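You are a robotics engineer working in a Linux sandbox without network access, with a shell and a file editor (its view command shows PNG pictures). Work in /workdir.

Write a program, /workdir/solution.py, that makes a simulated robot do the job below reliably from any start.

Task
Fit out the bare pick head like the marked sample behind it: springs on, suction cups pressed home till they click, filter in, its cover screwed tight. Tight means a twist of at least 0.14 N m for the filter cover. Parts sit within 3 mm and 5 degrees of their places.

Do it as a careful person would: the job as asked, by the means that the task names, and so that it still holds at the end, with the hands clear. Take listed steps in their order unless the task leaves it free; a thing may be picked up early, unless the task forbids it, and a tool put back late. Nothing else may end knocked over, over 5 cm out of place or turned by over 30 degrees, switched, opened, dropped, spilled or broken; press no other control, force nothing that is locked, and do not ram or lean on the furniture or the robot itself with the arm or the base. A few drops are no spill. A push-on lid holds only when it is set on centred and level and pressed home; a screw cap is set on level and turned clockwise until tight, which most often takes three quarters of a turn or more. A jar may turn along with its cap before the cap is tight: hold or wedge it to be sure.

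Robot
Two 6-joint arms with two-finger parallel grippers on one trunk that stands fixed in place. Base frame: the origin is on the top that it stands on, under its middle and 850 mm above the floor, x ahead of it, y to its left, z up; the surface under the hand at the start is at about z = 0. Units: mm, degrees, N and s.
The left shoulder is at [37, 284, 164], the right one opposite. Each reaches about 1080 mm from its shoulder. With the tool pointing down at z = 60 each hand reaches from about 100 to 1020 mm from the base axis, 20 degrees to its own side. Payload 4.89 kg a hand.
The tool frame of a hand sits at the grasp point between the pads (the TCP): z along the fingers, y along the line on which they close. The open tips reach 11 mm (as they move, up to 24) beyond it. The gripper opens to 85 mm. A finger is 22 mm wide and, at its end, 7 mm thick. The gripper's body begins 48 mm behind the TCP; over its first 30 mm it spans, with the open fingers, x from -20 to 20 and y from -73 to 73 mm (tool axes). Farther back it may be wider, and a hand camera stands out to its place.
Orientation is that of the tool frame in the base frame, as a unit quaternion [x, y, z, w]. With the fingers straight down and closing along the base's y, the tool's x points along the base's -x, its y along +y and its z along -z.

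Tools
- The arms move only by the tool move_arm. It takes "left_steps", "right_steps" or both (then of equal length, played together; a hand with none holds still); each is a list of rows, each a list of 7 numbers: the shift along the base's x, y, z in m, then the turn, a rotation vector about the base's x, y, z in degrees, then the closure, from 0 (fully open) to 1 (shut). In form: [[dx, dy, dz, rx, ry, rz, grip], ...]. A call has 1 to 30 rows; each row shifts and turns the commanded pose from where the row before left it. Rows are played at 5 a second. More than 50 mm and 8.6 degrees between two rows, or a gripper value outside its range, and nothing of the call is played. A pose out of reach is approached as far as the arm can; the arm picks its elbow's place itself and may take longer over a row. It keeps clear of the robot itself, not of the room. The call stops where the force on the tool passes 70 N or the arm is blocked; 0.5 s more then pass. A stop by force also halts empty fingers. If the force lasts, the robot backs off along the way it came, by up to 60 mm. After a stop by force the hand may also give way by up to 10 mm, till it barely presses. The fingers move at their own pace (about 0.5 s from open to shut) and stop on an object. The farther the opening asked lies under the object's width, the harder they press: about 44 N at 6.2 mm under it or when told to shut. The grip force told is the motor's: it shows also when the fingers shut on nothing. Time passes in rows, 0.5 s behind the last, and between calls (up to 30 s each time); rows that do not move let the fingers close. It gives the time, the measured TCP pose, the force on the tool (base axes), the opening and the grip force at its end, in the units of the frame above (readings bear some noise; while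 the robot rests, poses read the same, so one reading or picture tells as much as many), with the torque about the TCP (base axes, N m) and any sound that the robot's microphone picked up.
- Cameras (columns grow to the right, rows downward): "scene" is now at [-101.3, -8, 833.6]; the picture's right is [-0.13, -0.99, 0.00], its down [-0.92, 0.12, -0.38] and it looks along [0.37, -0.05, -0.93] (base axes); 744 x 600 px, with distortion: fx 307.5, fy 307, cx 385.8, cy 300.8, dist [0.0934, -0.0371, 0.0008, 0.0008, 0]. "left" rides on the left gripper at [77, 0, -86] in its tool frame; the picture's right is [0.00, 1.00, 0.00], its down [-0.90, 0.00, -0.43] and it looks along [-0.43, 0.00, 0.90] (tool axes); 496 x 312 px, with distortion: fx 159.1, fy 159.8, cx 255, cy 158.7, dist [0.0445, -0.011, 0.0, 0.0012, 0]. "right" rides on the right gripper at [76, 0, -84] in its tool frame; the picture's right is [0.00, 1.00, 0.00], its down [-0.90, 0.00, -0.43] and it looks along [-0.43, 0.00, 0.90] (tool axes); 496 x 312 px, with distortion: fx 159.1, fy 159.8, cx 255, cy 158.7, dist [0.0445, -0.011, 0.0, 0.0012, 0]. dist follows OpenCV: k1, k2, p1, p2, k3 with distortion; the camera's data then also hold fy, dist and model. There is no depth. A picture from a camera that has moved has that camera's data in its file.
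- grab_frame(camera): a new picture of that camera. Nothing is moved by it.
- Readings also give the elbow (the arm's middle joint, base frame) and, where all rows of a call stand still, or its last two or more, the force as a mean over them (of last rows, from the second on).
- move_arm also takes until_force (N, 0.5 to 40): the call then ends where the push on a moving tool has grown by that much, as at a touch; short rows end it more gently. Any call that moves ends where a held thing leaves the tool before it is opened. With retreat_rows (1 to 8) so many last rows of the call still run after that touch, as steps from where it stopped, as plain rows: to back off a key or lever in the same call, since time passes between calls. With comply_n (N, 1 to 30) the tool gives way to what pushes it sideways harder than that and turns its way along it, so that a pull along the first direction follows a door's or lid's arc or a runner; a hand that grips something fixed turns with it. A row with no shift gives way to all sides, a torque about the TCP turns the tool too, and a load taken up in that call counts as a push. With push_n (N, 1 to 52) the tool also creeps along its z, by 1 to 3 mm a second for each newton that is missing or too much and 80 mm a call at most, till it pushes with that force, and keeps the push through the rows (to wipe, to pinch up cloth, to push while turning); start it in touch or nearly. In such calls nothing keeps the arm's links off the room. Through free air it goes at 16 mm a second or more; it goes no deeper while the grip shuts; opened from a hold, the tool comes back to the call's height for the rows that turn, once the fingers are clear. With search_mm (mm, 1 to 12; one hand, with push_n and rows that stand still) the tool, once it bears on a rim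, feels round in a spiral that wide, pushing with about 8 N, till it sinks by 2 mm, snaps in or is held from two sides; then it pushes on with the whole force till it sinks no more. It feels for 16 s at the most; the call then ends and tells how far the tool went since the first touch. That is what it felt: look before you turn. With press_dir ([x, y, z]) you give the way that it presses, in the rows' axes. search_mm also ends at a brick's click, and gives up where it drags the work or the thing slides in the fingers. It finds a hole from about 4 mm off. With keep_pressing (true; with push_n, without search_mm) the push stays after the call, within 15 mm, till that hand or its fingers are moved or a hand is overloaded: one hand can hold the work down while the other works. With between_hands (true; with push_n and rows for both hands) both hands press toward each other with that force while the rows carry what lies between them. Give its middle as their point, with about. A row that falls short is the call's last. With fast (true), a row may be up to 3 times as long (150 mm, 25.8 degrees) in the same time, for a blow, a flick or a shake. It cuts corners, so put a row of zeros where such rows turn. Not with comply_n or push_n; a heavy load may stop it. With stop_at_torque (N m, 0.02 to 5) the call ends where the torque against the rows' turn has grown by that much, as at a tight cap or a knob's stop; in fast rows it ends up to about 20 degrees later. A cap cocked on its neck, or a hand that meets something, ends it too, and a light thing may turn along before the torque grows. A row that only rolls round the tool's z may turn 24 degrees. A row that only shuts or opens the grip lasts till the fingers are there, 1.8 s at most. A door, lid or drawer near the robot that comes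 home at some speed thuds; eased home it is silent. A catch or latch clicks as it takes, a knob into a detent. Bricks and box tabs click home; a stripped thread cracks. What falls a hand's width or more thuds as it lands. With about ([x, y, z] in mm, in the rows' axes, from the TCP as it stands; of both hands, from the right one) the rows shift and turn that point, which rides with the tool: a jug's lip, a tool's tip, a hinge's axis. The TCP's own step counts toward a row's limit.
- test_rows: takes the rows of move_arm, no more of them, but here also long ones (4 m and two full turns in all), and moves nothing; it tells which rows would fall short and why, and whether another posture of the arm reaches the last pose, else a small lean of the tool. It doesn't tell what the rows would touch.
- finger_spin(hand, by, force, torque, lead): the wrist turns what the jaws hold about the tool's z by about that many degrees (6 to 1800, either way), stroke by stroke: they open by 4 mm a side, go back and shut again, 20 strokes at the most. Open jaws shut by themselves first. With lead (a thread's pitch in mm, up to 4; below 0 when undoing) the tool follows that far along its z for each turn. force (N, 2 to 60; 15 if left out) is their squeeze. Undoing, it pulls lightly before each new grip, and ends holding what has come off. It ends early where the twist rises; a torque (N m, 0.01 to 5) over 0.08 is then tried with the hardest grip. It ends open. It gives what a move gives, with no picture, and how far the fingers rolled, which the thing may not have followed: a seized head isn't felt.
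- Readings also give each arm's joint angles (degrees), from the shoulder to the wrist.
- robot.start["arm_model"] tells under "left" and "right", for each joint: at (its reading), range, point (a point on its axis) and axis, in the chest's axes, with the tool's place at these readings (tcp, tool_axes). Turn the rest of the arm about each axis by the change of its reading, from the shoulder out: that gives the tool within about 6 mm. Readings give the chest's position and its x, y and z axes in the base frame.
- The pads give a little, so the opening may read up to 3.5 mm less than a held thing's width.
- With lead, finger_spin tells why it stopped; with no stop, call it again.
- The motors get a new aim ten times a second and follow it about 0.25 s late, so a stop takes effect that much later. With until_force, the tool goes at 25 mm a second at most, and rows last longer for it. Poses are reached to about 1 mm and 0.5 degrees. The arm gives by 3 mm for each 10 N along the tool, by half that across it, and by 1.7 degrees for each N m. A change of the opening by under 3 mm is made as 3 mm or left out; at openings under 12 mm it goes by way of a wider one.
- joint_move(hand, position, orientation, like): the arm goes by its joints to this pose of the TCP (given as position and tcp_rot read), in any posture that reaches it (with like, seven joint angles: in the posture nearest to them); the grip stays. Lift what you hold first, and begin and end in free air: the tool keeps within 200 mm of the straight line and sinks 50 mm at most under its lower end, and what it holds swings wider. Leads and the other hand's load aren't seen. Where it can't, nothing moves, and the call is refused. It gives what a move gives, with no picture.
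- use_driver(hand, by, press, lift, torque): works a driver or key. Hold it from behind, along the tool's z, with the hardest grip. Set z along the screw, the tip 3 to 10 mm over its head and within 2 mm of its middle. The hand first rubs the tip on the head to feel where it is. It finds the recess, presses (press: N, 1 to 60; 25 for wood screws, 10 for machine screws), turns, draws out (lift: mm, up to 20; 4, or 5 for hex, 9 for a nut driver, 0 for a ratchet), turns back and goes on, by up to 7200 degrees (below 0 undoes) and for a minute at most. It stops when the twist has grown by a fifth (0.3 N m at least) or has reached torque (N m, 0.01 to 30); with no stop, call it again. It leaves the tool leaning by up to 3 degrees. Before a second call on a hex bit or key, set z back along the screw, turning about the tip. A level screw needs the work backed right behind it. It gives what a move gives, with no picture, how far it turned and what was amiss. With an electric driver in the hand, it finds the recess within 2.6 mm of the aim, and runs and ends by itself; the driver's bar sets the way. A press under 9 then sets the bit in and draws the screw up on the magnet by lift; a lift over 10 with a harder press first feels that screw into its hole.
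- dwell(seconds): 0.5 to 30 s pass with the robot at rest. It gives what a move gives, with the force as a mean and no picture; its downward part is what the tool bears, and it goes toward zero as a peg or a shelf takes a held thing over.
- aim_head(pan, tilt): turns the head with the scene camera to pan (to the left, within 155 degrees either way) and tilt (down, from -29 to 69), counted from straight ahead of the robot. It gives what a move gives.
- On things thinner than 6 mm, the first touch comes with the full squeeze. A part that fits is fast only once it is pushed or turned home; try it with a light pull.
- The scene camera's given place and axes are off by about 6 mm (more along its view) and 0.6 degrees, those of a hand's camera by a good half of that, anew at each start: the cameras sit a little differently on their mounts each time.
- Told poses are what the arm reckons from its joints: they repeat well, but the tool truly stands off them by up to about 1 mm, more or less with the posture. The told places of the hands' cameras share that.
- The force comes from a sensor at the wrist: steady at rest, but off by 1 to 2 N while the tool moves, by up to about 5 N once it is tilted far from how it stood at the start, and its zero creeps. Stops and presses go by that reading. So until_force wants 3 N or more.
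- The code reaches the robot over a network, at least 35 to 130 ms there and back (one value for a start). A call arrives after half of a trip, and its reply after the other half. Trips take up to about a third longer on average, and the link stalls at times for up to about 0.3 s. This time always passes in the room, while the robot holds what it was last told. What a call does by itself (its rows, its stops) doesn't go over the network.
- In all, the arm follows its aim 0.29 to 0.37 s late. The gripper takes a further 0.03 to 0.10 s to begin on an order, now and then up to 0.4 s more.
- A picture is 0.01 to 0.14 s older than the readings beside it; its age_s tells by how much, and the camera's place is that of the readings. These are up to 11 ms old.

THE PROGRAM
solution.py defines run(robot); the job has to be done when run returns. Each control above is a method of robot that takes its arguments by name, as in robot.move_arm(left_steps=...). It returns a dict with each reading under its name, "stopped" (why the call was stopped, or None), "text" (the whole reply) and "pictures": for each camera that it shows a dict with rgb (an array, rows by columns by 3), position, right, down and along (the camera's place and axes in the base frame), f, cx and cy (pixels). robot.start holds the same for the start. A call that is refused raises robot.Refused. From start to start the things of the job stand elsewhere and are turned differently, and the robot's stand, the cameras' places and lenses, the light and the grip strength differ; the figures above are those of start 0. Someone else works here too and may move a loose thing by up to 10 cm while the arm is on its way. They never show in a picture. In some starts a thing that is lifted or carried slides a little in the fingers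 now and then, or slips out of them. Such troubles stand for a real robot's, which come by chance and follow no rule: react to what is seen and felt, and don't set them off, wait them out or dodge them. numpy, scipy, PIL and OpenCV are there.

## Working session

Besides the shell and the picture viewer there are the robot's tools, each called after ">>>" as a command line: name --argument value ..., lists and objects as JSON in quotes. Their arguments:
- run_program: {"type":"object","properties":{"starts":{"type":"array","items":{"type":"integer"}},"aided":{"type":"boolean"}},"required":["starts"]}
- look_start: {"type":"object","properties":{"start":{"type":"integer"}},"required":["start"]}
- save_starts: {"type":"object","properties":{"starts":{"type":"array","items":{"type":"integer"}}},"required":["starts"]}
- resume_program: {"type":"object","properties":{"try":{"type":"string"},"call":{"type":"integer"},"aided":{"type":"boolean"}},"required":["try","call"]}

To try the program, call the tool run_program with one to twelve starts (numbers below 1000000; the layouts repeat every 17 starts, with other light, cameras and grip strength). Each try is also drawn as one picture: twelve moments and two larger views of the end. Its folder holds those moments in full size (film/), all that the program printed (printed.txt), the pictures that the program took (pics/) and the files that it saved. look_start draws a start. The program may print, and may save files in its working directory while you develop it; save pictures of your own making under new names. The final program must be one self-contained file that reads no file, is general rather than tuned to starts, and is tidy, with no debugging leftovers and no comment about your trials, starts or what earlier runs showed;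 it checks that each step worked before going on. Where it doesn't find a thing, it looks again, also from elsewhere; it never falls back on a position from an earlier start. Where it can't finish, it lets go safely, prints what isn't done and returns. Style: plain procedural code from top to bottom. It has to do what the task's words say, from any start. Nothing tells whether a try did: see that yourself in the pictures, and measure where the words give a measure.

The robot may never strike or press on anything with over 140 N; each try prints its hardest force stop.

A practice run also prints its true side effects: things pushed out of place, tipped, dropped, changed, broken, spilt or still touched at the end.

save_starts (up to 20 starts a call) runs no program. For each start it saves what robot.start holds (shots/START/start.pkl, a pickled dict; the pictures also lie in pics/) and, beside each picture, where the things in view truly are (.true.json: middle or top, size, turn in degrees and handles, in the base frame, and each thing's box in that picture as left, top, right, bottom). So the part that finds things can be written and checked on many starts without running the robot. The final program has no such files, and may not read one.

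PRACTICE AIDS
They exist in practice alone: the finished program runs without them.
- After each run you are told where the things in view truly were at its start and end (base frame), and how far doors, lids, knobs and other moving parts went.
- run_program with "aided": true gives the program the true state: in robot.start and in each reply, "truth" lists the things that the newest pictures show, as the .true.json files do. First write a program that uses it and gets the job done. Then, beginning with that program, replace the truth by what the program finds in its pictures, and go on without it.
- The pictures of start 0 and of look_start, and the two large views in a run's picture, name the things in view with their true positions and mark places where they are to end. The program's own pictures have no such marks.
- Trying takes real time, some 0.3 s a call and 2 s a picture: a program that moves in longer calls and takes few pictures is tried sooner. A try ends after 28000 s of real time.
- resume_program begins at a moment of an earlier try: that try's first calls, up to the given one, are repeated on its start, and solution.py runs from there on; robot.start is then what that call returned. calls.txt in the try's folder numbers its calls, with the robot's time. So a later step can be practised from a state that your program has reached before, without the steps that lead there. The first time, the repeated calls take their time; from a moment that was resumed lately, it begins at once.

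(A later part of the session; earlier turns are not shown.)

```bash
cd /workdir; cat src/a_top.py src/b_motion.py src/c_camera.py
```

```text
"""Fit out the bare pick head: three springs, three suction cups, the filter and its cover.

Lengths are in mm, angles in degrees and forces in N, all in the robot's base frame.
"""
import contextlib
import itertools
from types import SimpleNamespace

import cv2
import numpy as np
from scipy import ndimage
from scipy.optimize import least_squares
from scipy.spatial.transform import Rotation

HANDS = ("left", "right")
SIDE = {"left": 1, "right": -1}
UP = np.array([0.0, 0.0, 1.0])
FULL_OPENING = 85.2
TRAVEL_HEIGHT, LOW_TRAVEL_HEIGHT = 150.0, 110.0
CELL = 2.0
CAMERA = np.array([77.0, 0.0, -85.0])
CAMERA_AXES = np.array([[0.0, 1.0, 0.0], [-0.9, 0.0, -0.43], [-0.43, 0.0, 0.9]])

BLOCK_LENGTH, BLOCK_WIDTH, BLOCK_TOP = 200.0, 44.0, 28.0
PLATE_LENGTH, PLATE_WIDTH = 250.0, 62.0
BOARD_LENGTH, BOARD_WIDTH, BOARD_TOP = 140.0, 50.0, 8.0
PEGS = (-45.0, 0.0, 45.0)
SPINDLES, BOSS = (78.0, 26.0, -26.0), -78.0
THREAD_PITCH, COVER_TRAVEL = 1.5, 5.0
TIGHT = 0.22

# For each kind of part: its size, the openings to go round it and to hold it, how far under its top it is held,
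# the heights of its foot over the block where it meets its pin and where it is home, whether it goes on
# either way up, and its half width from foot to top.
KINDS = {
    "spring": SimpleNamespace(length=30.0, width=13.7, wide=26.0, shut=10.0, hold=7.0, meets=40.0, home=0.0,
                              either_way=True, profile=[(-15, 6.8), (15, 6.8)]),
    "cup": SimpleNamespace(length=21.0, width=17.0, wide=30.0, shut=10.0, hold=7.0, meets=40.0, home=29.5,
                           either_way=False,
                           profile=[(-10.5, 7.6), (0.5, 7.6), (1.5, 6.6), (3.5, 8.4), (5.8, 6.6), (10.5, 9.0)]),
    "filter": SimpleNamespace(length=26.0, width=18.0, wide=30.0, shut=14.0, hold=8.0, meets=22.0, home=7.0,
                              either_way=True, profile=[(-13, 8.8), (13, 8.8)]),
    "cover": SimpleNamespace(length=38.0, width=33.0, wide=46.0, shut=26.0, hold=10.0, meets=33.0, home=5.0,
                             either_way=False, profile=[(-19, 16.5), (-9, 16.5), (-8.9, 14.2), (19, 14.2)]),
}
# A lying part that is taken by its two ends is handled like a short, wide one that stands.
ENDWISE = " held by its ends"
KINDS.update({name + ENDWISE: SimpleNamespace(length=kind.width, width=kind.length, wide=kind.length + 14.0,
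                                              shut=kind.length - 5.0, hold=kind.width / 2) for name, kind in KINDS.items()})


class Mishap(Exception):
    """A step did not work."""


# ---------------------------------------------------------------- the arms

def other(hand):
    return "right" if hand == "left" else "left"


def wrap(angle):
    return (angle + 180.0) % 360.0 - 180.0


def heading(angle):
    return np.array([np.cos(np.radians(angle)), np.sin(np.radians(angle)), 0.0])


def bearing(vector):
    return np.degrees(np.arctan2(vector[1], vector[0]))


def tool_axes(yaw, tilt=0.0):
    """Tool frame with a level closing line; a positive tilt raises the camera's side."""
    return Rotation.from_euler("ZY", [yaw, tilt + 180.0], degrees=True).as_matrix()


def yaw_and_tilt(axes):
    yaw = np.degrees(np.arctan2(-axes[0, 1], axes[1, 1]))
    return yaw, np.degrees(np.arctan2(-axes[:, 2] @ heading(yaw), -axes[2, 2]))


def pose(job, hand):
    return (np.array(job.reading[hand + "_position"], float),
            Rotation.from_quat(job.reading[hand + "_tcp_rot"]).as_matrix())


def tip_reach(opening):
    """How far the finger tips stand beyond the tool's centre point."""
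    return float(np.interp(opening, [0, 18, 35, 55, 70, 85], [24.0, 24.2, 23.2, 19.9, 16.2, 10.8]))


def posture(job, hand, place, axes):
    """The arm's joint centres for a tool pose, or None where the joints do not allow it."""
    base, forward = job.bases[hand], axes[:, 2]
    wrist = place - 242.0 * forward
    reach = np.hypot(*(wrist - base)[:2])
    if reach < 145.0:
        return None
    swing = bearing(wrist - base) + SIDE[hand] * np.degrees(np.arcsin(134.0 / reach))
    ahead, across = heading(swing), heading(swing + 90.0)
    link = np.cross(forward, across)
    if np.linalg.norm(link) < 0.3:
        return None
    link /= np.linalg.norm(link)
    out, rise = (wrist - 100.0 * link - base) @ ahead, (wrist - 100.0 * link - base)[2]
    span = np.hypot(out, rise)
    roll = np.degrees(np.arctan2(axes[:, 1] @ link, -axes[:, 0] @ link))
    if not 158.0 < span < 800.0 or abs(roll) > 171.0 or abs(swing) > 165.0:
        return None
    lift = np.arctan2(rise, out) + np.arccos((425.0 ** 2 + span ** 2 - 392.0 ** 2) / (850.0 * span))
    elbow = base + 425.0 * (np.cos(lift) * ahead + np.sin(lift) * UP)
    return SimpleNamespace(swing=swing, inward=-SIDE[hand] * across, elbow=elbow, wrist=wrist,
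                           bend=wrist - 100.0 * link, forearm_end=base + out * ahead + rise * UP)


def line_gap(points, start, end):
    along = np.clip((points - start) @ (end - start) / ((end - start) @ (end - start)), 0.0, 1.0)
    return np.linalg.norm(points - start - along[:, None] * (end - start), axis=1)


def hand_boxes(opening):
    """Boxes (low corner, high corner) round the hand's +y half, in the tool frame."""
    tip, half = tip_reach(opening), opening / 2.0
    return np.array([[[-11, half, tip - 20], [11, half + 7.5, tip]],
                     [[-11, half, tip - 38], [11, half + 14, tip - 20]],
                     [[-16, half, tip - 52], [16, half + 26, tip - 36]],
                     [[-20, 0, -100], [20, min(half + 48, 73), tip - 52]],
                     [[-40, 0, -290], [40, 42, -72]],
                     [[30, 0, -125], [100, 24, -68]]], float)


def body_gap(job, hand, place, axes, opening):
    """Rough distance from the hand and wrist to the robot's own base, upper arms and mast."""
    arm = posture(job, hand, place, axes)
    if arm is None:
        return -np.inf
    wide = min(opening / 2.0 + 48.0, 73.0) - 20.0
    balls = np.array([[0, opening / 2, 5, 14], [0, -opening / 2, 5, 14], [0, wide, -60, 22], [0, -wide, -60, 22],
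                      [0, 0, -95, 42], [0, 0, -145, 42], [0, 0, -195, 42], [0, 0, -242, 50], [77, 0, -90, 22]])
    centres = np.vstack([place + balls[:, :3] @ axes.T, arm.bend])
    radii = np.append(balls[:, 3], 50.0)
    base, far_base = job.bases[hand], job.bases[other(hand)]
    far_arm = posture(job, other(hand), *pose(job, other(hand)))
    rods = [(base * [1, 1, 0], base, 70.0), (base, base + 145.0 * arm.inward, 62.0),
            (base + 138.0 * arm.inward, arm.elbow + 138.0 * arm.inward, 54.0),
            (far_base * [1, 1, 0], far_base, 70.0), (np.zeros(3), 130.0 * UP, 62.0), (np.zeros(3), 800.0 * UP, 40.0)]
    if far_arm is not None:
        rods += [(far_base, far_base + 145.0 * far_arm.inward, 62.0),
                 (far_base + 138.0 * far_arm.inward, far_arm.elbow + 138.0 * far_arm.inward, 54.0)]
    return min((line_gap(centres, start, end) - radii - radius).min() for start, end, radius in rods)


def route(job, hand, start, goal, height=TRAVEL_HEIGHT):
    """Poses from start to goal: up, round the arm's base with the tool upright, and down."""
    base, ends = job.bases[hand], []
    for place, axes in (start, goal):
        arm = posture(job, hand, place, axes)
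        swing = bearing(place - base) if arm is None else arm.swing
        yaw, tilt = yaw_and_tilt(axes)
        ends.append(np.array([np.hypot(*(place - base)[:2]), bearing(place - base), place[2], swing + wrap(yaw - swing), tilt]))
    first, last = ends
    raised = [np.r_[end[:2], max(end[2], height), end[3:]] for end in ends]
    keys = [first, *raised, last]
    if abs(last[3] - first[3]) > 20.0 or abs(last[1] - first[1]) > 20.0:
        keys[2:2] = [np.r_[max(end[0], 300.0), end[1:4], 0.0] for end in raised]
    poses = []
    for here, there in zip(keys, keys[1:]):
        change = there - here
        length = np.linalg.norm([change[0], np.radians(change[1]) * max(here[0], there[0]), change[2]])
        if length < 0.01 and np.hypot(*change[3:]) < 0.01:
            continue
        count = int(max(length / 45.0, np.hypot(*change[3:]) / 7.5)) + 1
        for key in np.linspace(here, there, count + 1)[1:]:
            poses.append((base * [1, 1, 0] + key[0] * heading(key[1]) + key[2] * UP, tool_axes(*key[3:])))
    return poses or [goal]


def closure(opening):
    return float(np.clip(1.0 - opening / FULL_OPENING, 0.0, 1.0))


def rows_through(start, poses, opening):
    rows = []
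    for (place, axes), (next_place, next_axes) in zip([start] + poses, poses):
        turn = Rotation.from_matrix(next_axes @ axes.T).as_rotvec(degrees=True)
        rows.append([*((next_place - place) / 1000.0).tolist(), *turn.tolist(), closure(opening)])
    return rows


def passable(job, hand, poses, opening):
    """Whether the arm can follow these poses from where it is."""
    if any(posture(job, hand, *each) is None for each in poses[len(poses) // 2:]):
        return False
    few = [poses[i] for i in np.unique(np.linspace(0, len(poses) - 1, 30).round().astype(int))]
    try:
        reply = job.robot.test_rows(**{hand + "_steps": rows_through(pose(job, hand), few, opening)})
    except job.robot.Refused:
        return False
    return "fall short" not in reply["text"]


def note(job, reply):
    job.reading = reply
    job.clicked |= any(line.startswith("heard") and ("snap" in line or "click" in line)
                       for line in reply["text"].splitlines())


def play(job, hand, rows, **options):
    """Play rows; tells whether they were stopped."""
    for first in range(0, len(rows), 30):
        note(job, job.robot.move_arm(**{hand + "_steps": rows[first:first + 30]}, **options))
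        if job.reading["stopped"]:
            return True
    return False


def follow(job, hand, poses, opening):
    stopped = play(job, hand, rows_through(pose(job, hand), poses, opening))
    if not stopped and 4.0 < np.linalg.norm(pose(job, hand)[0] - poses[-1][0]) < 30.0:
        stopped = shift(job, hand, poses[-1][0] - pose(job, hand)[0], opening)
    if stopped or np.linalg.norm(pose(job, hand)[0] - poses[-1][0]) > 4.0:
        raise Mishap(f"the {hand} hand did not get where it was sent ({job.reading['stopped'] or 'out of reach'})")


def travel(job, hand, goal, opening, height=TRAVEL_HEIGHT, then=()):
    """Go to a pose if the arm can get there and on through the poses in `then`."""
    poses = route(job, hand, pose(job, hand), goal, height)
    if not passable(job, hand, poses + list(then), opening):
        return False
    follow(job, hand, poses, opening)
    return True


def shift(job, hand, offset, opening, stride=20.0, **options):
    count = int(np.linalg.norm(offset) / stride) + 1
    row = [*(np.asarray(offset, float) / count / 1000.0).tolist(), 0.0, 0.0, 0.0, closure(opening)]
    return play(job, hand, [row] * count, **options)


def set_fingers(job, hand, opening):
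    shift(job, hand, np.zeros(3), opening)
    return job.reading[hand + "_grip_width"]


def settle(job, hand, place, opening, within=0.3):
    """Work off the joints' friction until the tool stands over the place."""
    for gain in (1.0, 0.7, 0.7, 0.5, 0.5, 0.5, 0.5):
        error = place - pose(job, hand)[0]
        if np.hypot(*error[:2]) < within and abs(error[2]) < 1.0:
            break
        shift(job, hand, gain * error, opening)


def park(job, hand):
    """Take a hand up and out to its own side, clear of the other arm and of the head camera's view."""
    goal = job.bases[hand] * [1, 1, 0] + 380.0 * heading(70.0 * SIDE[hand]) + 330.0 * UP
    if np.linalg.norm(pose(job, hand)[0] - goal) < 10.0:
        return
    for height in (330.0, TRAVEL_HEIGHT, 230.0, LOW_TRAVEL_HEIGHT):
        if travel(job, hand, (goal, tool_axes(70.0 * SIDE[hand])), FULL_OPENING, height):
            return
    raise Mishap(f"the {hand} hand cannot be taken out of the way")


# ---------------------------------------------------------------- the cameras

def as_shot(picture, wood):
    return SimpleNamespace(wood=wood, rgb=picture["rgb"].astype(np.float32) / 255.0,
                           origin=np.array(picture["position"], float),
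                           axes=np.array([picture["right"], picture["down"], picture["along"]], float),
                           focus=np.array([picture["f"], picture["fy"]]),
                           middle=np.array([picture["cx"], picture["cy"]]), lens=picture["dist"])


def mounted(shot, mount):
    """The shot with its camera's place corrected by a shift and a turn in the camera's own axes."""
    turn = Rotation.from_rotvec(mount[3:], degrees=True).as_matrix()
    return SimpleNamespace(**{**vars(shot), "origin": shot.origin + mount[:3] @ shot.axes, "axes": turn.T @ shot.axes})


def look(job, hand):
    return mounted(as_shot(job.robot.grab_frame(camera=hand)["pictures"][hand], job.woods.get(hand)), job.mounts[hand])


def project(shot, points):
    local = (np.asarray(points, float) - shot.origin) @ shot.axes.T
    depth = np.maximum(local[..., 2], 0.45 * np.hypot(local[..., 0], local[..., 1]) + 1e-6)
    x, y = local[..., 0] / depth, local[..., 1] / depth
    k1, k2, p1, p2, k3 = shot.lens
    rr = x * x + y * y
    bulge = 1.0 + rr * (k1 + rr * (k2 + rr * k3))
    return shot.middle + shot.focus * np.stack([x * bulge + 2 * p1 * x * y + p2 * (rr + 2 * x * x),
                                                y * bulge + p1 * (rr + 2 * y * y) + 2 * p2 * x * y], axis=-1)


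def in_view(shot, pixels):
    """Which pixels lie in the picture and are not hidden by the fingers."""
    aside, below = np.abs(pixels[..., 0] - shot.middle[0]), pixels[..., 1] - shot.middle[1]
    return (aside < 232) & (pixels[..., 1] > 3) & (below < np.where(aside < 45, 4, np.where(aside < 125, 22, 60)))


def sample(image, pixels):
    count = pixels.size // 2
    table = np.resize(np.clip(pixels, -9.0, 999.0).astype(np.float32), (count // 256 + 1, 256, 2))
    values = cv2.remap(np.float32(image), table, None, cv2.INTER_CUBIC, borderMode=cv2.BORDER_REPLICATE)
    return values.reshape(-1, *image.shape[2:])[:count].reshape(pixels.shape[:-1] + image.shape[2:])


def level_grid(low, high, step, height):
    x, y = np.meshgrid(np.arange(low[0], high[0] + 1e-6, step), np.arange(low[1], high[1] + 1e-6, step), indexing="ij")
    return np.stack([x, y, np.full_like(x, height)], axis=-1)


def redness(rgb):
    return (rgb[..., 0] - rgb[..., 1]) / (rgb[..., 0] + 0.08)


def blueness(rgb):
    return (rgb[..., 2] - rgb[..., 0]) / (rgb[..., 2] + 0.08)


# ---------------------------------------------------------------- the pick head

def on_head(head, along, across=0.0, height=0.0):
    """A point by its distance from the block's middle towards the spindles, to their left, and over its top."""
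    return (head[:3] + np.multiply.outer(along, heading(head[3])) + np.multiply.outer(across, heading(head[3] + 90.0))
            + np.multiply.outer(height, UP))


def find_head(shot):
    """The red block that has a brass boss and no cups: its top's middle, heading, length and width, or None."""
    grid = level_grid(shot.origin - 450.0, shot.origin + 450.0, 2.0, BLOCK_TOP)
    pixels = project(shot, grid)
    rgb, seen = sample(shot.rgb, pixels), in_view(shot, pixels)
    red = ndimage.binary_closing((redness(rgb) > 0.45) & seen, np.ones((5, 5)))
    labels, count = ndimage.label(red)
    for label in np.flatnonzero(np.bincount(labels.ravel())[1:] > 1200) + 1:
        patch = labels == label
        middle, sides, angle = cv2.minAreaRect(grid[patch][:, :2].astype(np.float32))
        head = np.array([*middle, BLOCK_TOP, angle + 90.0 * (sides[1] > sides[0]), BLOCK_LENGTH, BLOCK_WIDTH])
        around = ndimage.binary_dilation(patch, iterations=3)
        if (abs(max(sides) - BLOCK_LENGTH) > 16.0 or abs(min(sides) - BLOCK_WIDTH) > 16.0 or not seen[around].all()
                or (blueness(rgb[ndimage.binary_dilation(patch, iterations=12)]) > 0.4).sum() > 60):
            continue
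        ends = [sample(shot.rgb, project(shot, on_head(head, way * BOSS + np.linspace(-9, 9, 7), 0.0, 5.0)))
                for way in (1, -1)]
        brass = [np.mean(end[:, 1] - end[:, 2]) for end in ends]
        if max(brass) - min(brass) > 0.05:
            head[3] += 180.0 * (brass[1] > brass[0])
            return head
    return None


def outline(head):
    """Points round the block's top, and the outward direction at each."""
    lengthwise, crosswise = np.linspace(-0.47, 0.47, 40) * head[4], np.linspace(-0.36, 0.36, 12) * head[5]
    points = [on_head(head, lengthwise, way * head[5] / 2) for way in (1, -1)]
    points += [on_head(head, way * head[4] / 2, crosswise) for way in (1, -1)]
    outward = [np.tile(heading(head[3] + turn), (len(side), 1)) for turn, side in zip((90, -90, 0, 180), points)]
    return np.vstack(points), np.vstack(outward)


def trace_outline(shot, head, reach):
    """Where the red top ends in the picture, within `reach` pixels of where it is thought to."""
    points, outward = outline(head)
    pixels = project(shot, points)
    across = (project(shot, points + np.cross(outward, UP)) - pixels)[:, ::-1] * [1, -1]
    across *= np.sign(((project(shot, points + outward) - pixels) * across).sum(1))[:, None]
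    across /= np.linalg.norm(across, axis=1)[:, None]
    steps = np.arange(-reach - 0.75, reach + 0.8, 0.25)
    profile = sample(shot.rgb[..., 0] - shot.rgb[..., 1], pixels[:, None] + steps[:, None] * across[:, None])
    fall, rows = profile[:, :-6] - profile[:, 6:], np.arange(len(points))
    best = np.clip(fall.argmax(1), 1, fall.shape[1] - 2)
    before, peak, after = (fall[rows, best + k] for k in (-1, 0, 1))
    offset = steps[best + 3] + 0.125 * np.clip((before - after) / np.minimum(before - 2 * peak + after, -1e-6), -2, 2)
    side_hidden = ((shot.origin - points) * outward).sum(1) < 3.0
    usable = side_hidden & in_view(shot, pixels) & (peak > 0.3 * np.percentile(peak, 75)) & (peak > 0.02)
    return pixels + offset[:, None] * across, across, usable


def softened(misses, scale):
    """Misses shrunk so that stray ones have little say in a least squares fit."""
    return np.sign(misses) * scale * np.sqrt(np.log1p((misses / scale) ** 2))


def fit_head(shots, head, doubt, mount_doubt, reaches):
    """Fit the block and a correction of the camera's mount to the outline; also tells the share of it that fits."""
    prior, spread = np.r_[head, np.zeros(6)], np.r_[doubt, mount_doubt]
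    free = spread > 0
    values = prior.copy()

    def misses(change, traces):
        values[free] = prior[free] + change * spread[free]
        points = outline(values[:6])[0]
        return np.concatenate([((project(mounted(shot, values[6:]), points) - edge) * across).sum(1)[usable]
                               for shot, (edge, across, usable) in zip(shots, traces)])

    change = np.zeros(free.sum())
    for reach in reaches:
        traces = [trace_outline(mounted(shot, values[6:]), values[:6], reach) for shot in shots]
        change = least_squares(lambda each: np.r_[softened(misses(each, traces), 0.2 * reach), 0.3 * each], change).x
        left = misses(change, traces)
    return values[:6], values[6:], (np.abs(left) < 0.6).sum() / max(len(left), 25 * len(shots))
```

```bash
cd /workdir; cat src/d_bench.py src/e_parts.py
```

```text
# ---------------------------------------------------------------- the bench

def log_colours(shot):
    """Per pixel: brightness, coolness and greenness on a log scale, and whether it is in view."""
    logs = np.log(cv2.GaussianBlur(shot.rgb, (0, 0), 0.7) + 0.04)
    tone = np.stack([logs.mean(-1), logs[..., 2] - logs[..., 0], logs @ np.float32([-0.55, 1.0, -0.45])], axis=-1)
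    return tone, in_view(shot, np.dstack(np.indices(logs.shape[:2])[::-1]))


def wood_colour(shots):
    """The plywood's colour, from pictures that show little else that is warm and light."""
    tone = np.vstack([each[seen] for each, seen in map(log_colours, shots)])
    return np.median(tone[(np.abs(tone - [0.0, -0.45, 0.0]) < [1.5, 0.4, 0.09]).all(-1)], axis=0)


def tones(shot):
    """Per pixel: brightness, coolness and greenness as log ratios to the bare plywood round it."""
    tone, seen = log_colours(shot)
    wood = seen & (np.abs(tone - shot.wood) < [0.8, 0.09, 0.04]).all(-1)
    usual = np.median(tone[wood], axis=0) if wood.mean() > 0.02 else shot.wood
    wood = (seen & (np.abs(tone - usual) < [0.4, 0.1, 0.04]).all(-1)).astype(np.float32)
    nearby = cv2.GaussianBlur((tone - usual) * wood[..., None], (0, 0), 18)
    return tone - usual - nearby / (cv2.GaussianBlur(wood, (0, 0), 18)[..., None] + 0.02)


def strangeness(tone):
    """Over 1 where a pixel is not plywood: cooler or darker than it, or of a strong colour."""
    return np.max([(tone[..., 1] - 0.18 * np.minimum(tone[..., 0], 0.0)) / 0.085, -tone[..., 1] / 0.4,
                   np.abs(tone[..., 2]) / 0.1], axis=0)


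def least_over(shots, images, points, unseen=9.0):
    """The least value that any picture shows at each point; far views count for less."""
    least = np.full(points.shape[:-1], unseen)
    for shot, image in zip(shots, images):
        pixels = project(shot, points)
        far = np.maximum(np.linalg.norm((points - shot.origin)[..., :2], axis=-1) - 190.0, 0.0) / 150.0
        least = np.where(in_view(shot, pixels), np.minimum(least, sample(image, pixels) + far), least)
    return least


def within(points, middle, angle, length, width):
    offset = points[..., :2] - middle[:2]
    return (np.abs(offset @ heading(angle)[:2]) < length / 2) & (np.abs(offset @ heading(angle + 90.0)[:2]) < width / 2)


def distance(points, place):
    return np.linalg.norm((points - place)[..., :2], axis=-1)


def morph(image, operation, radius):
    disc = cv2.getStructuringElement(cv2.MORPH_ELLIPSE, (2 * int(radius) + 1,) * 2)
    return cv2.morphologyEx(np.float32(image), operation, disc)


def best_outline(image, grid, profile, band, allowed):
    """Middle, heading and contrast of the shape, given as (along, half width), that stands out most round about."""
    step, (along, half_width) = grid[1, 0, 0] - grid[0, 0, 0], np.transpose(profile)
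    half = np.ceil((np.hypot(along[-1], half_width.max()) + 1.5 * band) / step) * step
    near, best = level_grid([-half, -half], [half, half], step, 0.0), (None, 0.0, -np.inf)
    for angle in np.arange(0.0, 360.0 if np.ptp(half_width) else 180.0, 2.0):
        ahead, aside = near @ heading(angle), near @ heading(angle + 90.0)
        outside = np.maximum(np.abs(ahead) - along[-1], np.abs(aside) - np.interp(ahead, along, half_width))
        inner = np.clip(0.5 - outside / step, 0.0, 1.0)
        outer = np.clip(0.5 - (outside - band) / step, 0.0, 1.0) - inner
        score = cv2.filter2D(np.float32(image), -1, np.float32(inner / inner.sum() - outer / outer.sum()))[allowed]
        if score.max() > best[2]:
            best = (grid[allowed][score.argmax()], angle, float(score.max()))
    return best


def on_board(job, points, margin=0.0):
    if job.board is None:
        return np.zeros(points.shape[:-1], bool)
    return within(points, *job.board, BOARD_LENGTH + 2 * margin, BOARD_WIDTH + 2 * margin)


def under_head(job, points, margin=0.0):
    return within(points, job.head, job.head[3], PLATE_LENGTH + 2 * margin, PLATE_WIDTH + 2 * margin)


def standing_out(job, shot):
    """Per pixel: over 1 where it shows neither plywood nor the bare peg board."""
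    tone = tones(shot)
    value = strangeness(tone)
    if job.board is None:
        return value
    middle, angle = job.board
    corners = np.array([[1, 1], [1, -1], [-1, -1], [-1, 1]]) * [BOARD_LENGTH / 2 + 3, BOARD_WIDTH / 2 + 3]
    rim = middle + np.linspace(corners, np.roll(corners, 1, axis=0), 9).reshape(-1, 2) @ [heading(angle), heading(angle + 90.0)]
    pixels = np.int32(project(shot, np.vstack([rim, rim - BOARD_TOP * UP])) + 0.5)
    board = cv2.fillConvexPoly(np.zeros(value.shape, np.uint8), cv2.convexHull(pixels), 1) > 0
    if not board.any():
        return value
    lighter = (tone[..., 0] - np.percentile(tone[..., 0][board], 25)) / 0.2
    steel = np.minimum(lighter, (tone[..., 1] + 0.1 * np.minimum(tone[..., 0], 0.0)) / 0.09)
    return np.where(board, morph(np.maximum(steel, blueness(shot.rgb) / 0.35), cv2.MORPH_CLOSE, 3), value)


def taken_cells(job, shots, grid):
    """Which cells of a level grid hold something, and which of them look blue."""
    images = [standing_out(job, shot) for shot in shots]
    levels = [least_over(shots, images, grid * [1, 1, 0] + height * UP) > 1.0 for height in (8.0, 24.0)[:len(shots)]]
    return np.any(levels, axis=0), least_over(shots, [-blueness(shot.rgb) for shot in shots], grid) < -0.4


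def new_spot(place, cells, blue, kind=None):
    return SimpleNamespace(place=place * [1, 1, 0], cells=cells, blue=blue, kind=kind, part=None)


def spots_in(job, grid, taken, blue):
    """The small things among the taken cells."""
    labels, count = ndimage.label(morph(taken & ~under_head(job, grid, 2.0), cv2.MORPH_OPEN, 2))
    return [new_spot(grid[patch].mean(0), grid[patch], blue[patch].mean() > 0.4)
            for patch in (labels == label for label in range(1, count + 1)) if patch.sum() < 600]


def spots_near(job, shot, place):
    """The small things that one picture shows round a place."""
    grid = level_grid(place[:2] - 90.0, place[:2] + 90.0, CELL, BOARD_TOP)
    taken, blue = taken_cells(job, [shot], grid)
    taken &= in_view(shot, project(shot, grid)) & (job.tall[cells_of(job, grid)] == 0.0)
    spots = spots_in(job, grid, morph(taken, cv2.MORPH_CLOSE, 2) > 0, blue)
    return [spot for spot in spots if distance(spot.place, place) < 60.0]


def greatest_heights(shots, all_tones, places):
    """How high things can reach at the places: no higher than where plywood or a low yellow thing shows behind."""
    shapes = [morph(strangeness(tone), cv2.MORPH_CLOSE, 3) for tone in all_tones]
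    yellows = [morph((tone[..., 1] < -0.4) & (tone[..., 2] > 0.1), cv2.MORPH_CLOSE, 7) for tone in all_tones]
    high_shapes = [shape * (1.0 - yellow) for shape, yellow in zip(shapes, yellows)]
    levels = [(height + 14.0) * (least_over(shots, shapes if height < 30.0 else high_shapes, places + height * UP) > 1.0)
              for height in np.arange(20.0, 81.0, 12.0)]
    return np.max(levels, axis=0).clip(22.0)


def mark_sample(job, shots):
    """Give the sample its true heights: a flat plate, the red block and the row of parts on it."""
    red = least_over(shots, [-redness(shot.rgb) for shot in shots], job.grid * [1, 1, 0] + BLOCK_TOP * UP) < -0.45
    labels = ndimage.label(red & (job.tall > 0.0))[0]
    for label in np.flatnonzero(np.bincount(labels.ravel())[1:] > 1200) + 1:
        middle, sides, angle = cv2.minAreaRect(job.grid[labels == label][:, :2].astype(np.float32))
        if abs(max(sides) - BLOCK_LENGTH) < 30.0 and abs(min(sides) - BLOCK_WIDTH) < 30.0:
            for longer, width, height in ((50.0, 140.0, 8.0), (6.0, 58.0, 30.0), (-6.0, 42.0, 82.0)):
                part = within(job.grid, np.array(middle), angle + 90.0 * (sides[1] > sides[0]), BLOCK_LENGTH + longer, width)
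                job.tall[part & (job.tall > 0.0)] = height


def map_bench(job, shots):
    """Note the peg board, how tall the large things can be at most, and the spots where small things are."""
    grid = job.grid
    all_tones = [tones(shot) for shot in shots]
    rim = np.pad(np.zeros(np.array(grid.shape[:2]) - 30, bool), 15, constant_values=True)
    foreign = (least_over(shots, [strangeness(tone) for tone in all_tones], grid) > 1.0) & ~under_head(job, grid, 2.0) | rim
    dark = morph(least_over(shots, [-tone[..., 0] for tone in all_tones], grid) > 0.45, cv2.MORPH_CLOSE, 5)
    profile = [(way * BOARD_LENGTH / 2, BOARD_WIDTH / 2) for way in (-1, 1)]
    middle, angle, contrast = best_outline(foreign * (0.6 + 0.4 * dark), grid, profile, 8.0, foreign)
    job.board = (middle, angle) if contrast > 0.6 else None
    taken, blue = taken_cells(job, shots, grid)
    taken |= rim
    solid = morph(taken & ~under_head(job, grid, 2.0) & ~on_board(job, grid, 2.0), cv2.MORPH_CLOSE, 3)
    gaps = ndimage.label(solid == 0)[0]
    solid[np.bincount(gaps.ravel())[gaps] < 400] = 1.0
    large = morph(morph(solid, cv2.MORPH_OPEN, 22.0 / CELL), cv2.MORPH_DILATE, 4) * solid > 0
    job.tall = np.zeros(large.shape)
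    job.tall[large] = greatest_heights(shots, all_tones, grid[large] * [1, 1, 0])
    mark_sample(job, shots)
    job.spots = spots_in(job, grid, taken & ~large, blue)
    for peg in pegs(job):
        if all(distance(spot.place, peg) > 15.0 for spot in job.spots):
            job.spots.append(new_spot(peg, np.zeros((0, 3)), False))


def pegs(job):
    return [] if job.board is None else [job.board[0] + along * heading(job.board[1]) for along in PEGS]


def cells_of(job, points):
    index = np.round((points[..., :2] - job.grid[0, 0, :2]) / CELL).astype(int)
    return tuple(np.moveaxis(np.clip(index, 0, np.array(job.tall.shape) - 1), -1, 0))


def room_heights(job, but_spot=None, but_station=None):
    """How high things stand on each cell, and the same with ever wider margins round them."""
    grid, head = job.grid, job.head
    heights = np.max([BOARD_TOP * on_board(job, grid), 6.0 * under_head(job, grid),
                      22.0 * within(grid, head, head[3], BLOCK_LENGTH + 22.0, PLATE_WIDTH),
                      BLOCK_TOP * within(grid, head, head[3], BLOCK_LENGTH, BLOCK_WIDTH), job.tall], axis=0)
    for peg in pegs(job):
        if but_spot is None or distance(but_spot.place, peg) > 6.0:
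            heights[distance(grid, peg) < 3.0] = 19.0
    for spot in job.spots:
        if spot is not but_spot:
            heights[cells_of(job, spot.cells)] = 40.0
    for station in (*SPINDLES, BOSS):
        if station != but_station:
            heights[distance(grid, on_head(head, station)) < (18.0 if station == BOSS else 9.5)] = 80.0
    return [morph(heights, cv2.MORPH_DILATE, margin / CELL) for margin in (2.0, 4.0, 8.0, 14.0)]


# ---------------------------------------------------------------- the parts

def ring_values(shot, image, centres, radii):
    """Picture values on level circles round the centres: centres by radii by directions."""
    turn = np.radians(np.arange(0.0, 360.0, 12.0))
    circles = np.multiply.outer(radii, np.stack([np.cos(turn), np.sin(turn), 0.0 * turn], axis=-1))
    return sample(image, project(shot, np.asarray(centres)[..., None, None, :] + circles))


def best_round(shot, image, place, height, pattern, reach):
    """The centre near `place` round which the picture is most like a pattern of (radius, value), and how like."""
    radii = np.linspace(pattern[0][0], pattern[-1][0], 10)
    wanted = np.interp(radii, *np.transpose(pattern))[:, None]
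    wanted = (wanted - wanted.mean()) / wanted.std()
    for span, step in ((reach, 0.8), (0.8, 0.1)):
        centres = level_grid(place[:2] - span, place[:2] + span, step, height).reshape(-1, 3)
        values = ring_values(shot, image, centres, radii)
        likeness = (values * wanted).mean((1, 2)) / (values.std((1, 2)) + 0.004)
        place = centres[likeness.argmax()]
    return place, likeness.max()


def support(job, place):
    return BOARD_TOP * float(on_board(job, place, 1.0))


def standing(job, name, place, way_up=1.0):
    middle = place * [1, 1, 0] + (support(job, place) + KINDS[name].length / 2) * UP
    return SimpleNamespace(kind=name, middle=middle, axis=way_up * UP)


def find_standing(job, shot, place, reach):
    """The part that stands near the place, upright or upside down, told by the rings it shows from above; or None."""
    grey, blue, floor = shot.rgb.mean(-1), blueness(shot.rgb), support(job, place)
    centre, likeness = best_round(shot, blue, place, floor + 21.0, [(5, 1), (7.5, 1), (10, 0), (12, 0)], reach)
    if likeness > 0.86 and ring_values(shot, blue, centre, [6.0]).mean() > 0.4:
        hole, ring = np.median(ring_values(shot, grey, centre, [1.5, 6.0]), axis=-1)
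        return standing(job, "cup", centre, 1.0 if hole > 0.8 * ring else -1.0)
    centre, likeness = best_round(shot, grey, place, floor + 28.0,
                                  [(3, 0), (3.6, 0.1), (5.4, 1), (6, 1), (6.4, 0.85)], reach)
    hole, ring, rim, beside = np.median(ring_values(shot, grey, centre, [2.0, 5.7, 7.5, 10.7]), axis=-1)
    strange = np.median(ring_values(shot, strangeness(tones(shot)), centre, [5.7]))
    if likeness > 0.68 and hole < 0.65 * ring and strange > 1.0:
        return standing(job, "filter" if rim > 0.85 * ring and rim > 1.22 * beside else "spring", centre)
    collar = [(13.9, 0.6), (14.7, 0.5), (16.3, 0), (18, 0.6), (19.4, 1)]
    (low, upright), (high, upside_down) = (best_round(shot, grey, place, floor + height, collar, reach)
                                           for height in (13.0, 36.0))
    if max(upright, upside_down) < 0.55:
        return None
    return standing(job, "cover", low) if upright > upside_down else standing(job, "cover", high, -1.0)


def find_lying(job, shot, spot):
    """The part that lies on its side at the spot, or None."""
    tone, strange = tones(shot), standing_out(job, shot) / 2.0
    for name in ("cup",) if spot.blue else ("cover", "filter", "spring"):
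        kind = KINDS[name]
        grid = level_grid(spot.place[:2] - 42.0, spot.place[:2] + 42.0, 0.7, support(job, spot.place) + kind.width / 2)
        image = np.clip(sample(blueness(shot.rgb) / 0.6 if spot.blue else strange, project(shot, grid)), 0.0, 1.0)
        image[under_head(job, grid, 1.0)] = 0.0
        middle, angle, contrast = best_outline(image, grid, kind.profile, 3.0, distance(grid, spot.place) < 10.0)
        inside = within(grid, middle, angle, 0.8 * kind.length, 0.6 * kind.width)
        light, cool, _ = sample(tone, project(shot, grid[inside])).T
        ahead = (grid[inside] - middle) @ heading(angle)
        if name == "cover" and light[ahead < -10.0].mean() > light[ahead > 10.0].mean():
            angle += 180.0
        looks_right = {"cover": np.percentile(light, 10) < -0.7 and image[inside].mean() > 0.7,
                       "filter": light.mean() > 0.02 and light.std() < 0.13}.get(name, True)
        if contrast > 0.4 and cool.mean() > 0.0 and looks_right:
            return SimpleNamespace(kind=name, middle=middle, axis=heading(angle))
    return None


def covered_by(part, points, margin):
    """Which points lie under or over the part."""
    kind = KINDS[part.kind]
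    if abs(part.axis[2]) > 0.5:
        return distance(points, part.middle) < kind.width / 2 + margin
    return within(points, part.middle, bearing(part.axis), kind.length + 2 * margin, kind.width + 2 * margin)


def still_there(job, shot, part):
    line = part.middle + np.multiply.outer(np.linspace(-0.3, 0.3, 7) * KINDS[part.kind].length, part.axis)
    return (sample(standing_out(job, shot), project(shot, line)) > 1.0).mean() > 0.4
```

```bash
cd /workdir; cat src/f_plan.py; cat src/z_dev.py; cat drop_test.py
```

```text
# ---------------------------------------------------------------- choosing poses

def hand_points(opening):
    """Points all over the hand, in the tool frame."""
    points = []
    for (low, high), step in zip(hand_boxes(opening), (3.5, 5.0, 6.0, 10.0, 14.0, 10.0)):
        sides = [np.linspace(start, end, int((end - start) / step) + 2) for start, end in zip(low, high)]
        box = np.stack(np.meshgrid(*sides), axis=-1).reshape(-1, 3)
        points.append(box[((box == low) | (box == high)).any(1)])
    return np.vstack(points + [each * [1, -1, 1] for each in points])


def pose_cost(job, hand, place, axes, opening, room, points):
    """How much a pose crowds the things on the bench and the robot itself; infinite where it would touch them."""
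    arm = posture(job, hand, place, axes)
    if arm is None or min(arm.wrist[2], arm.bend[2]) < 110.0:
        return np.inf
    placed = place + points @ axes.T
    cells, clear = cells_of(job, placed), placed[:, 2] - np.where(points[:, 2] < -10.0, 6.0, 0.5)
    cost = sum(weight for heights, weight in zip(room, (np.inf, 30.0, 10.0, 4.0)) if (clear < heights[cells]).any())
    if np.isinf(cost):
        return cost
    gap, (yaw, tilt) = body_gap(job, hand, place, axes, opening), yaw_and_tilt(axes)
    return np.inf if gap < -5.0 else cost + max(22.0 - gap, 0.0) + abs(wrap(yaw - arm.swing)) / 25.0 + 0.8 * abs(tilt)


def cheapest_first(options):
    return sorted((option for option in options if np.isfinite(option[0])), key=lambda option: option[0])


def look_down_on(job, hand, place, stances, opening, yaw=None):
    """A picture from straight over a place, with the first (camera height, tilt) that the arm can take; or None."""
    points, room = hand_points(opening), room_heights(job)
    yaw = yaw_and_tilt(pose(job, hand)[1])[0] if yaw is None else yaw
    for height, tilt in stances:
        options = []
        for turn in np.arange(-180.0, 180.0, 20.0):
            axes = tool_axes(yaw + turn, tilt)
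            goal = place * [1, 1, 0] + height * UP - axes @ (CAMERA + job.mounts[hand][:3] @ CAMERA_AXES)
            options.append((pose_cost(job, hand, goal, axes, opening, room, points) + abs(turn) / 10.0, (goal, axes)))
        if any(travel(job, hand, goal, opening) for _, goal in cheapest_first(options)[:3]):
            return look(job, hand)
    return None


def grasp_place(part, axes, floor):
    """Where the tool's centre goes for the pads to hold the part well and still clear the floor."""
    kind = KINDS[part.kind]
    tip = tip_reach(kind.width)
    pad = level_grid([-11.0, tip - 30.0], [11.0, tip], 1.0, 0.0).reshape(-1, 3)[:, [0, 2, 1]] @ axes.T
    if abs(part.axis[2]) > 0.5:
        place = part.middle + (kind.length / 2 - kind.hold) * UP - (tip - 8.0) * axes[:, 2]
        return place + max(floor + 3.0 - place[2] - pad[:, 2].min(), 0.0) * UP
    height = max(floor + 1.5, part.middle[2] - 9.0) - pad[:, 2].min()
    touching = pad[np.abs(pad[:, 2] + height - part.middle[2]) < 1.0].mean(0)
    beyond = (pad[(pad[:, 2] + height < part.middle[2] + 22.0)] - touching) @ -part.axis
    ahead = np.clip(beyond.max() + 3.0 - kind.length / 2, 0.12 * kind.length, 0.25 * kind.length)
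    return (part.middle + ahead * part.axis - touching) * [1, 1, 0] + height * UP


def in_hand(part, place, axes):
    """The part as the closed fingers hold it: its middle in the tool frame, and its lean against the tool."""
    yaw, tilt = yaw_and_tilt(axes)
    lean = np.degrees(np.arctan2(part.axis @ heading(yaw), part.axis[2]))
    return SimpleNamespace(kind=part.kind, middle=(part.middle - place) @ axes * [1, 0, 1], lean=wrap(lean - tilt))


def grasps(job, hand, part, room, yaws=range(0, 360, 15)):
    """Ways to take the part, as (cost, pose, held part)."""
    kind, tilts, options = KINDS[part.kind], (0, 12, -12, 22, -22, 32, -32, 45, 55, 62), []
    closed, lying = hand_points(kind.width), abs(part.axis[2]) < 0.5
    points = np.vstack([hand_points(kind.wide), closed[closed[:, 2] > 5.0]])
    if lying:
        yaws, tilts = bearing(part.axis) + np.array([0.0, 180.0]), range(-40, 71, 5)
    for axis in (part.axis, -part.axis) if lying and kind.either_way else (part.axis,):
        turned = SimpleNamespace(kind=part.kind, middle=part.middle, axis=axis)
        for yaw, tilt in itertools.product(yaws, tilts):
            axes = tool_axes(yaw, tilt)
            place = grasp_place(turned, axes, support(job, part.middle))
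            cost = pose_cost(job, hand, place, axes, kind.wide, room, points)
            options.append((cost, (place, axes), in_hand(turned, place, axes)))
    return cheapest_first(options)


def settings(job, hand, held, middle, lean, room):
    """Poses that bring the held part's middle to a place with the given lean, as (cost, pose)."""
    tilt, opening, options = wrap(lean - held.lean), KINDS[held.kind].wide, []
    points = hand_points(opening)
    for yaw in np.arange(0.0, 360.0, 15.0) if -56.0 < tilt < 71.0 else ():
        axes = tool_axes(yaw, tilt)
        place = middle - axes @ held.middle
        options.append((pose_cost(job, hand, place, axes, opening, room, points), (place, axes)))
    return cheapest_first(options)


def seat_of(head, name, station, height=None):
    """Where the middle of a part is when its foot is home, or at the given height over the block."""
    kind = KINDS[name]
    return on_head(head, station, 0.0, (kind.home if height is None else height) + kind.length / 2)


def grasps_to_fit(job, hand, spot, station):
    """The grasps from which the part at the spot can go straight onto its station."""
    part, room, costs, options = spot.part, room_heights(job, spot, station), {}, []
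    if part.axis[2] < 0.5 and not KINDS[part.kind].either_way:
        return []
    for cost, grasp, held in grasps(job, hand, part, room_heights(job, spot)):
        key = round(held.lean), *np.round(held.middle)
        if key not in costs:
            ways = settings(job, hand, held, seat_of(job.head, part.kind, station), 0.0, room)
            costs[key] = ways[0][0] if ways else np.inf
        options.append((cost + costs[key], grasp, held))
    return cheapest_first(options)


def leans_on_bench(held):
    """How the held part can be put on the bench, as (cost, lean): upright if possible, else on its side."""
    return cheapest_first((1.4 * abs(lean) + 0.8 * abs(wrap(lean - held.lean)), lean) for lean in (0.0, 90.0, -90.0, 180.0)
                          if -38.0 < wrap(lean - held.lean) < 66.0)


def grasps_to_move(job, hand, spot):
    """The grasps for putting the part at the spot elsewhere, those first that turn it nearest to upright."""
    part, room = spot.part, room_heights(job, spot)
    options = cheapest_first((cost + leans_on_bench(held)[0][0], grasp, held)
                             for cost, grasp, held in grasps(job, hand, part, room) if leans_on_bench(held))
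    if abs(part.axis[2]) > 0.5:
        return options
    yaws, by_ends = bearing(part.axis) + np.array([90.0, -90.0]), []
    for higher, aside in itertools.product((0.0, 10.5), (0.0, 8.0, -8.0)):
        aim = SimpleNamespace(kind=part.kind + ENDWISE, middle=part.middle + aside * heading(yaws[0]) + higher * UP, axis=UP)
        by_ends += [(cost + abs(aside) + higher, grasp, held) for cost, grasp, held in grasps(job, hand, aim, room, yaws)]
    return options[:25] + cheapest_first(by_ends)


def free_places(job, hand, room):
    """A few roomy places on the bench, near the head and well within the hand's reach."""
    clearance = ndimage.distance_transform_edt(room[0] == 0.0) * CELL
    merit = (np.minimum(clearance, 70.0) - 0.1 * distance(job.grid, job.head[:3])
             - 0.4 * np.maximum(np.abs(distance(job.grid, job.bases[hand]) - 430.0) - 130.0, 0.0))
    places = []
    for _ in range(6):
        places.append(job.grid[np.unravel_index(np.where(clearance > 30.0, merit, -np.inf).argmax(), merit.shape)])
        clearance[distance(job.grid, places[-1]) < 60.0] = 0.0
    return [place * [1, 1, 0] for place in places]


def settings_on_bench(job, hand, held):
    """Poses that put the held part down at a free place where it is easy to take again, as (cost, pose)."""
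    kind, room = KINDS[held.kind], room_heights(job)
    points, places = hand_points(kind.wide), free_places(job, hand, room)
    for _, lean in leans_on_bench(held):
        lying, options = abs(lean) == 90.0, []
        rest = (kind.width if lying else kind.length) / 2
        lowest = ((points - held.middle) @ tool_axes(0.0, lean - held.lean)[2]).min()
        for rank, place in enumerate(places):
            for cost, (goal, axes) in settings(job, hand, held, place + np.clip(1.0 - lowest, rest, rest + 6.0) * UP, lean, room):
                part = SimpleNamespace(kind=held.kind, middle=place + rest * UP,
                                       axis=heading(yaw_and_tilt(axes)[0] + 90.0 - lean))
                cost += min(pose_cost(job, hand, grasp_place(part, again, 0.0), again, kind.wide, room, points)
                            for again in (tool_axes(bearing(part.axis), 55.0), tool_axes(bearing(part.axis) + 180.0, -35.0))) if lying else 0.0
                options.append((cost + 4.0 * rank, (goal, axes)))
        if cheapest_first(options):
            return cheapest_first(options)
    return []


# ================= dev wrapper
import pickle, time, traceback
np.set_printoptions(suppress=True, precision=1, linewidth=220)
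LOG, NOTES, STACK, STOPS = [], [], [], []
def say(*a): NOTES.append(' '.join(str(x) for x in a))
SHORT = {'spindle spring': 'spr', 'suction cup': 'cup', 'filter cartridge': 'fil', 'filter cover': 'cov'}
class Spy:
    def __init__(s, r): s.r = r; s.n = 0; s.last = r.start
    def __getattr__(s, name):
        f = getattr(s.r, name)
        if name in ('start', 'Refused'): return f
        def call(**k):
            r = f(**k); s.n += 1
            if name == 'grab_frame':
                h = k['camera']; p = dict(r['pictures'][h])
                p.update(hand=h, tag='/'.join(STACK), n=s.n, truth=[t for t in r.get('truth', []) if t['name'] in SHORT or 'head' in t['name'] or 'board' in t['name']],
                         tool=(np.array(s.last[h + '_position']), Rotation.from_quat(s.last[h + '_tcp_rot']).as_matrix()), width=s.last[h + '_grip_width'], held=JOB[0].held)
                LOG.append(p)
                if p['held']:
                    for t in p['truth']:
                        loc = (np.array(t['centre']) - p['tool'][0]) @ p['tool'][1]
                        if t['name'] in SHORT and np.linalg.norm(loc) < 45: say('     #', s.n, 'true in hand', SHORT[t['name']], loc, 'tilt', t.get('tilt'), 'model', p['held'].middle if p['held'] else None)
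            elif name != 'test_rows':
                s.last = r
                if 'mount' in STACK and ('until_force' in k or 'push_n' in k): STOPS.append(round(r[JOB[0].active + '_position'][2]))
                extra = [l for l in r['text'].splitlines() if l.startswith('heard')]
                if name == 'finger_spin': say('SPIN', r['stopped'], [l for l in r['text'].splitlines() if not l.startswith(('left', 'right', 'chest', 'head', 't:'))])
                if extra or (r['stopped'] and 'until_force' not in k): say('     #', s.n, STACK[-1:], name, r['stopped'], extra)
            return r
        return call
JOB = [None]
def brief(x):
    if isinstance(x, SimpleNamespace): return '<' + ' '.join(brief(v) for k, v in vars(x).items() if k in ('kind', 'middle', 'axis', 'lean', 'part')) + '>'
    if isinstance(x, (list, tuple)): return '(' + ' '.join(brief(v) for v in x[:2]) + ')' if len(x) < 3 else '[%d]' % len(x)
    if isinstance(x, np.ndarray) and x.shape == (3, 3): return 'yaw %.0f tilt %.0f' % yaw_and_tilt(x)
    if isinstance(x, float): return '%.1f' % x
    return str(x)
def traced(name, show=True):
    f = globals()[name]
    def g(job, *a, **k):
        JOB[0] = job; STACK.append(name)
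        if name == 'mount': del STOPS[:]
        n0 = job.robot.n
        try: r = f(job, *a, **k)
        except Exception as e:
            if not getattr(e, 'said', 0): say(' ' * len(STACK), '#', job.robot.n, name, 'RAISED', repr(e)); e.said = 1
            raise
        finally: STACK.pop()
        h = job.active; extra = ''
        if name == 'pick' and r: extra = '%s w %.1f F %.0f %s' % (brief(job.held), job.reading[h + '_grip_width'], job.reading[h + '_finger_force'], brief(pose(job, h)[1]))
        if name == 'inspect': extra = brief(a[1].part) + ' at ' + str(a[1].place[:2]); a = a[:1]
        if name == 'carry': extra = brief(pose(job, h)[1])
        if name == 'mount': extra = 'stops %s' % STOPS
        if name == 'calibrate': extra = '%s %s' % (job.mounts[h], job.head)
        if name == 'survey': extra = 'board %s spots %s' % (brief(job.board), [(int(s.place[0]), int(s.place[1]), len(s.cells) * 4) for s in job.spots])
        if name in ('screw_cover', 'is_on'): extra = 'dev %s %s' % (np.round(getattr(job, 'dev', 0), 2).tolist(), getattr(job, 'dev2', '') if name != 'is_on' else '')
        if show: say(' ' * len(STACK), '#%d-%d t%.0f' % (n0, job.robot.n, job.reading['t']), name, ' '.join(brief(x) for x in a if not isinstance(x, list))[:70], '->', brief(r), extra)
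        return r
    globals()[name] = g
for _n in ('calibrate', 'survey', 'inspect', 'pick', 'carry', 'mount', 'press_cup', 'screw_cover', 'put_down', 'is_on'):
    if _n in globals(): traced(_n)
for _n in ('sight_head', 'locate_head', 'fetch'): traced(_n, False)
_run = run
def run(robot):
    spy = Spy(robot)
    try: _run(spy)
    except Exception: say(traceback.format_exc()); print('CRASH', traceback.format_exc()[-600:])
    job = JOB[0]
    pickle.dump((LOG, {k: v for k, v in vars(job).items() if k not in ('robot', 'reading', 'grid')}), open('log.pkl', 'wb'))
    open('notes.txt', 'w').write('\n'.join(NOTES) + '\n')

_carry = carry
DROPS = {}
def carry(job, hand, options, rise):
    if not DROPS:
        DROPS['rng'] = np.random.default_rng(int(abs(job.robot.start['pictures']['left']['rgb'].astype(int).sum())) % 100000)
        DROPS['left'] = {'spring': 0.2, 'cup': 0.4, 'filter': 0.5, 'cover': 0.5}; DROPS['n'] = 0
    rng = DROPS['rng']
    if 'mount' in STACK and job.held.kind in DROPS['left'] and DROPS['n'] < 3 and rng.random() < DROPS['left'][job.held.kind]:
        DROPS['left'].pop(job.held.kind); DROPS['n'] += 1
        kind = KINDS[job.held.kind]
        for _, (place, axes) in options[:12]:
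            poses = route(job, hand, pose(job, hand), (place + rise * UP, axes))
            if passable(job, hand, poses, kind.shut):
                follow(job, hand, poses[:max(1, int(len(poses) * rng.uniform(0, 0.8)))], kind.shut)
                say('DROP', job.held.kind, 'at', pose(job, hand)[0])
                set_fingers(job, hand, kind.width + 6); job.robot.dwell(seconds=1.5); set_fingers(job, hand, kind.shut)
                raise Mishap('dropped')
    return _carry(job, hand, options, rise)
```

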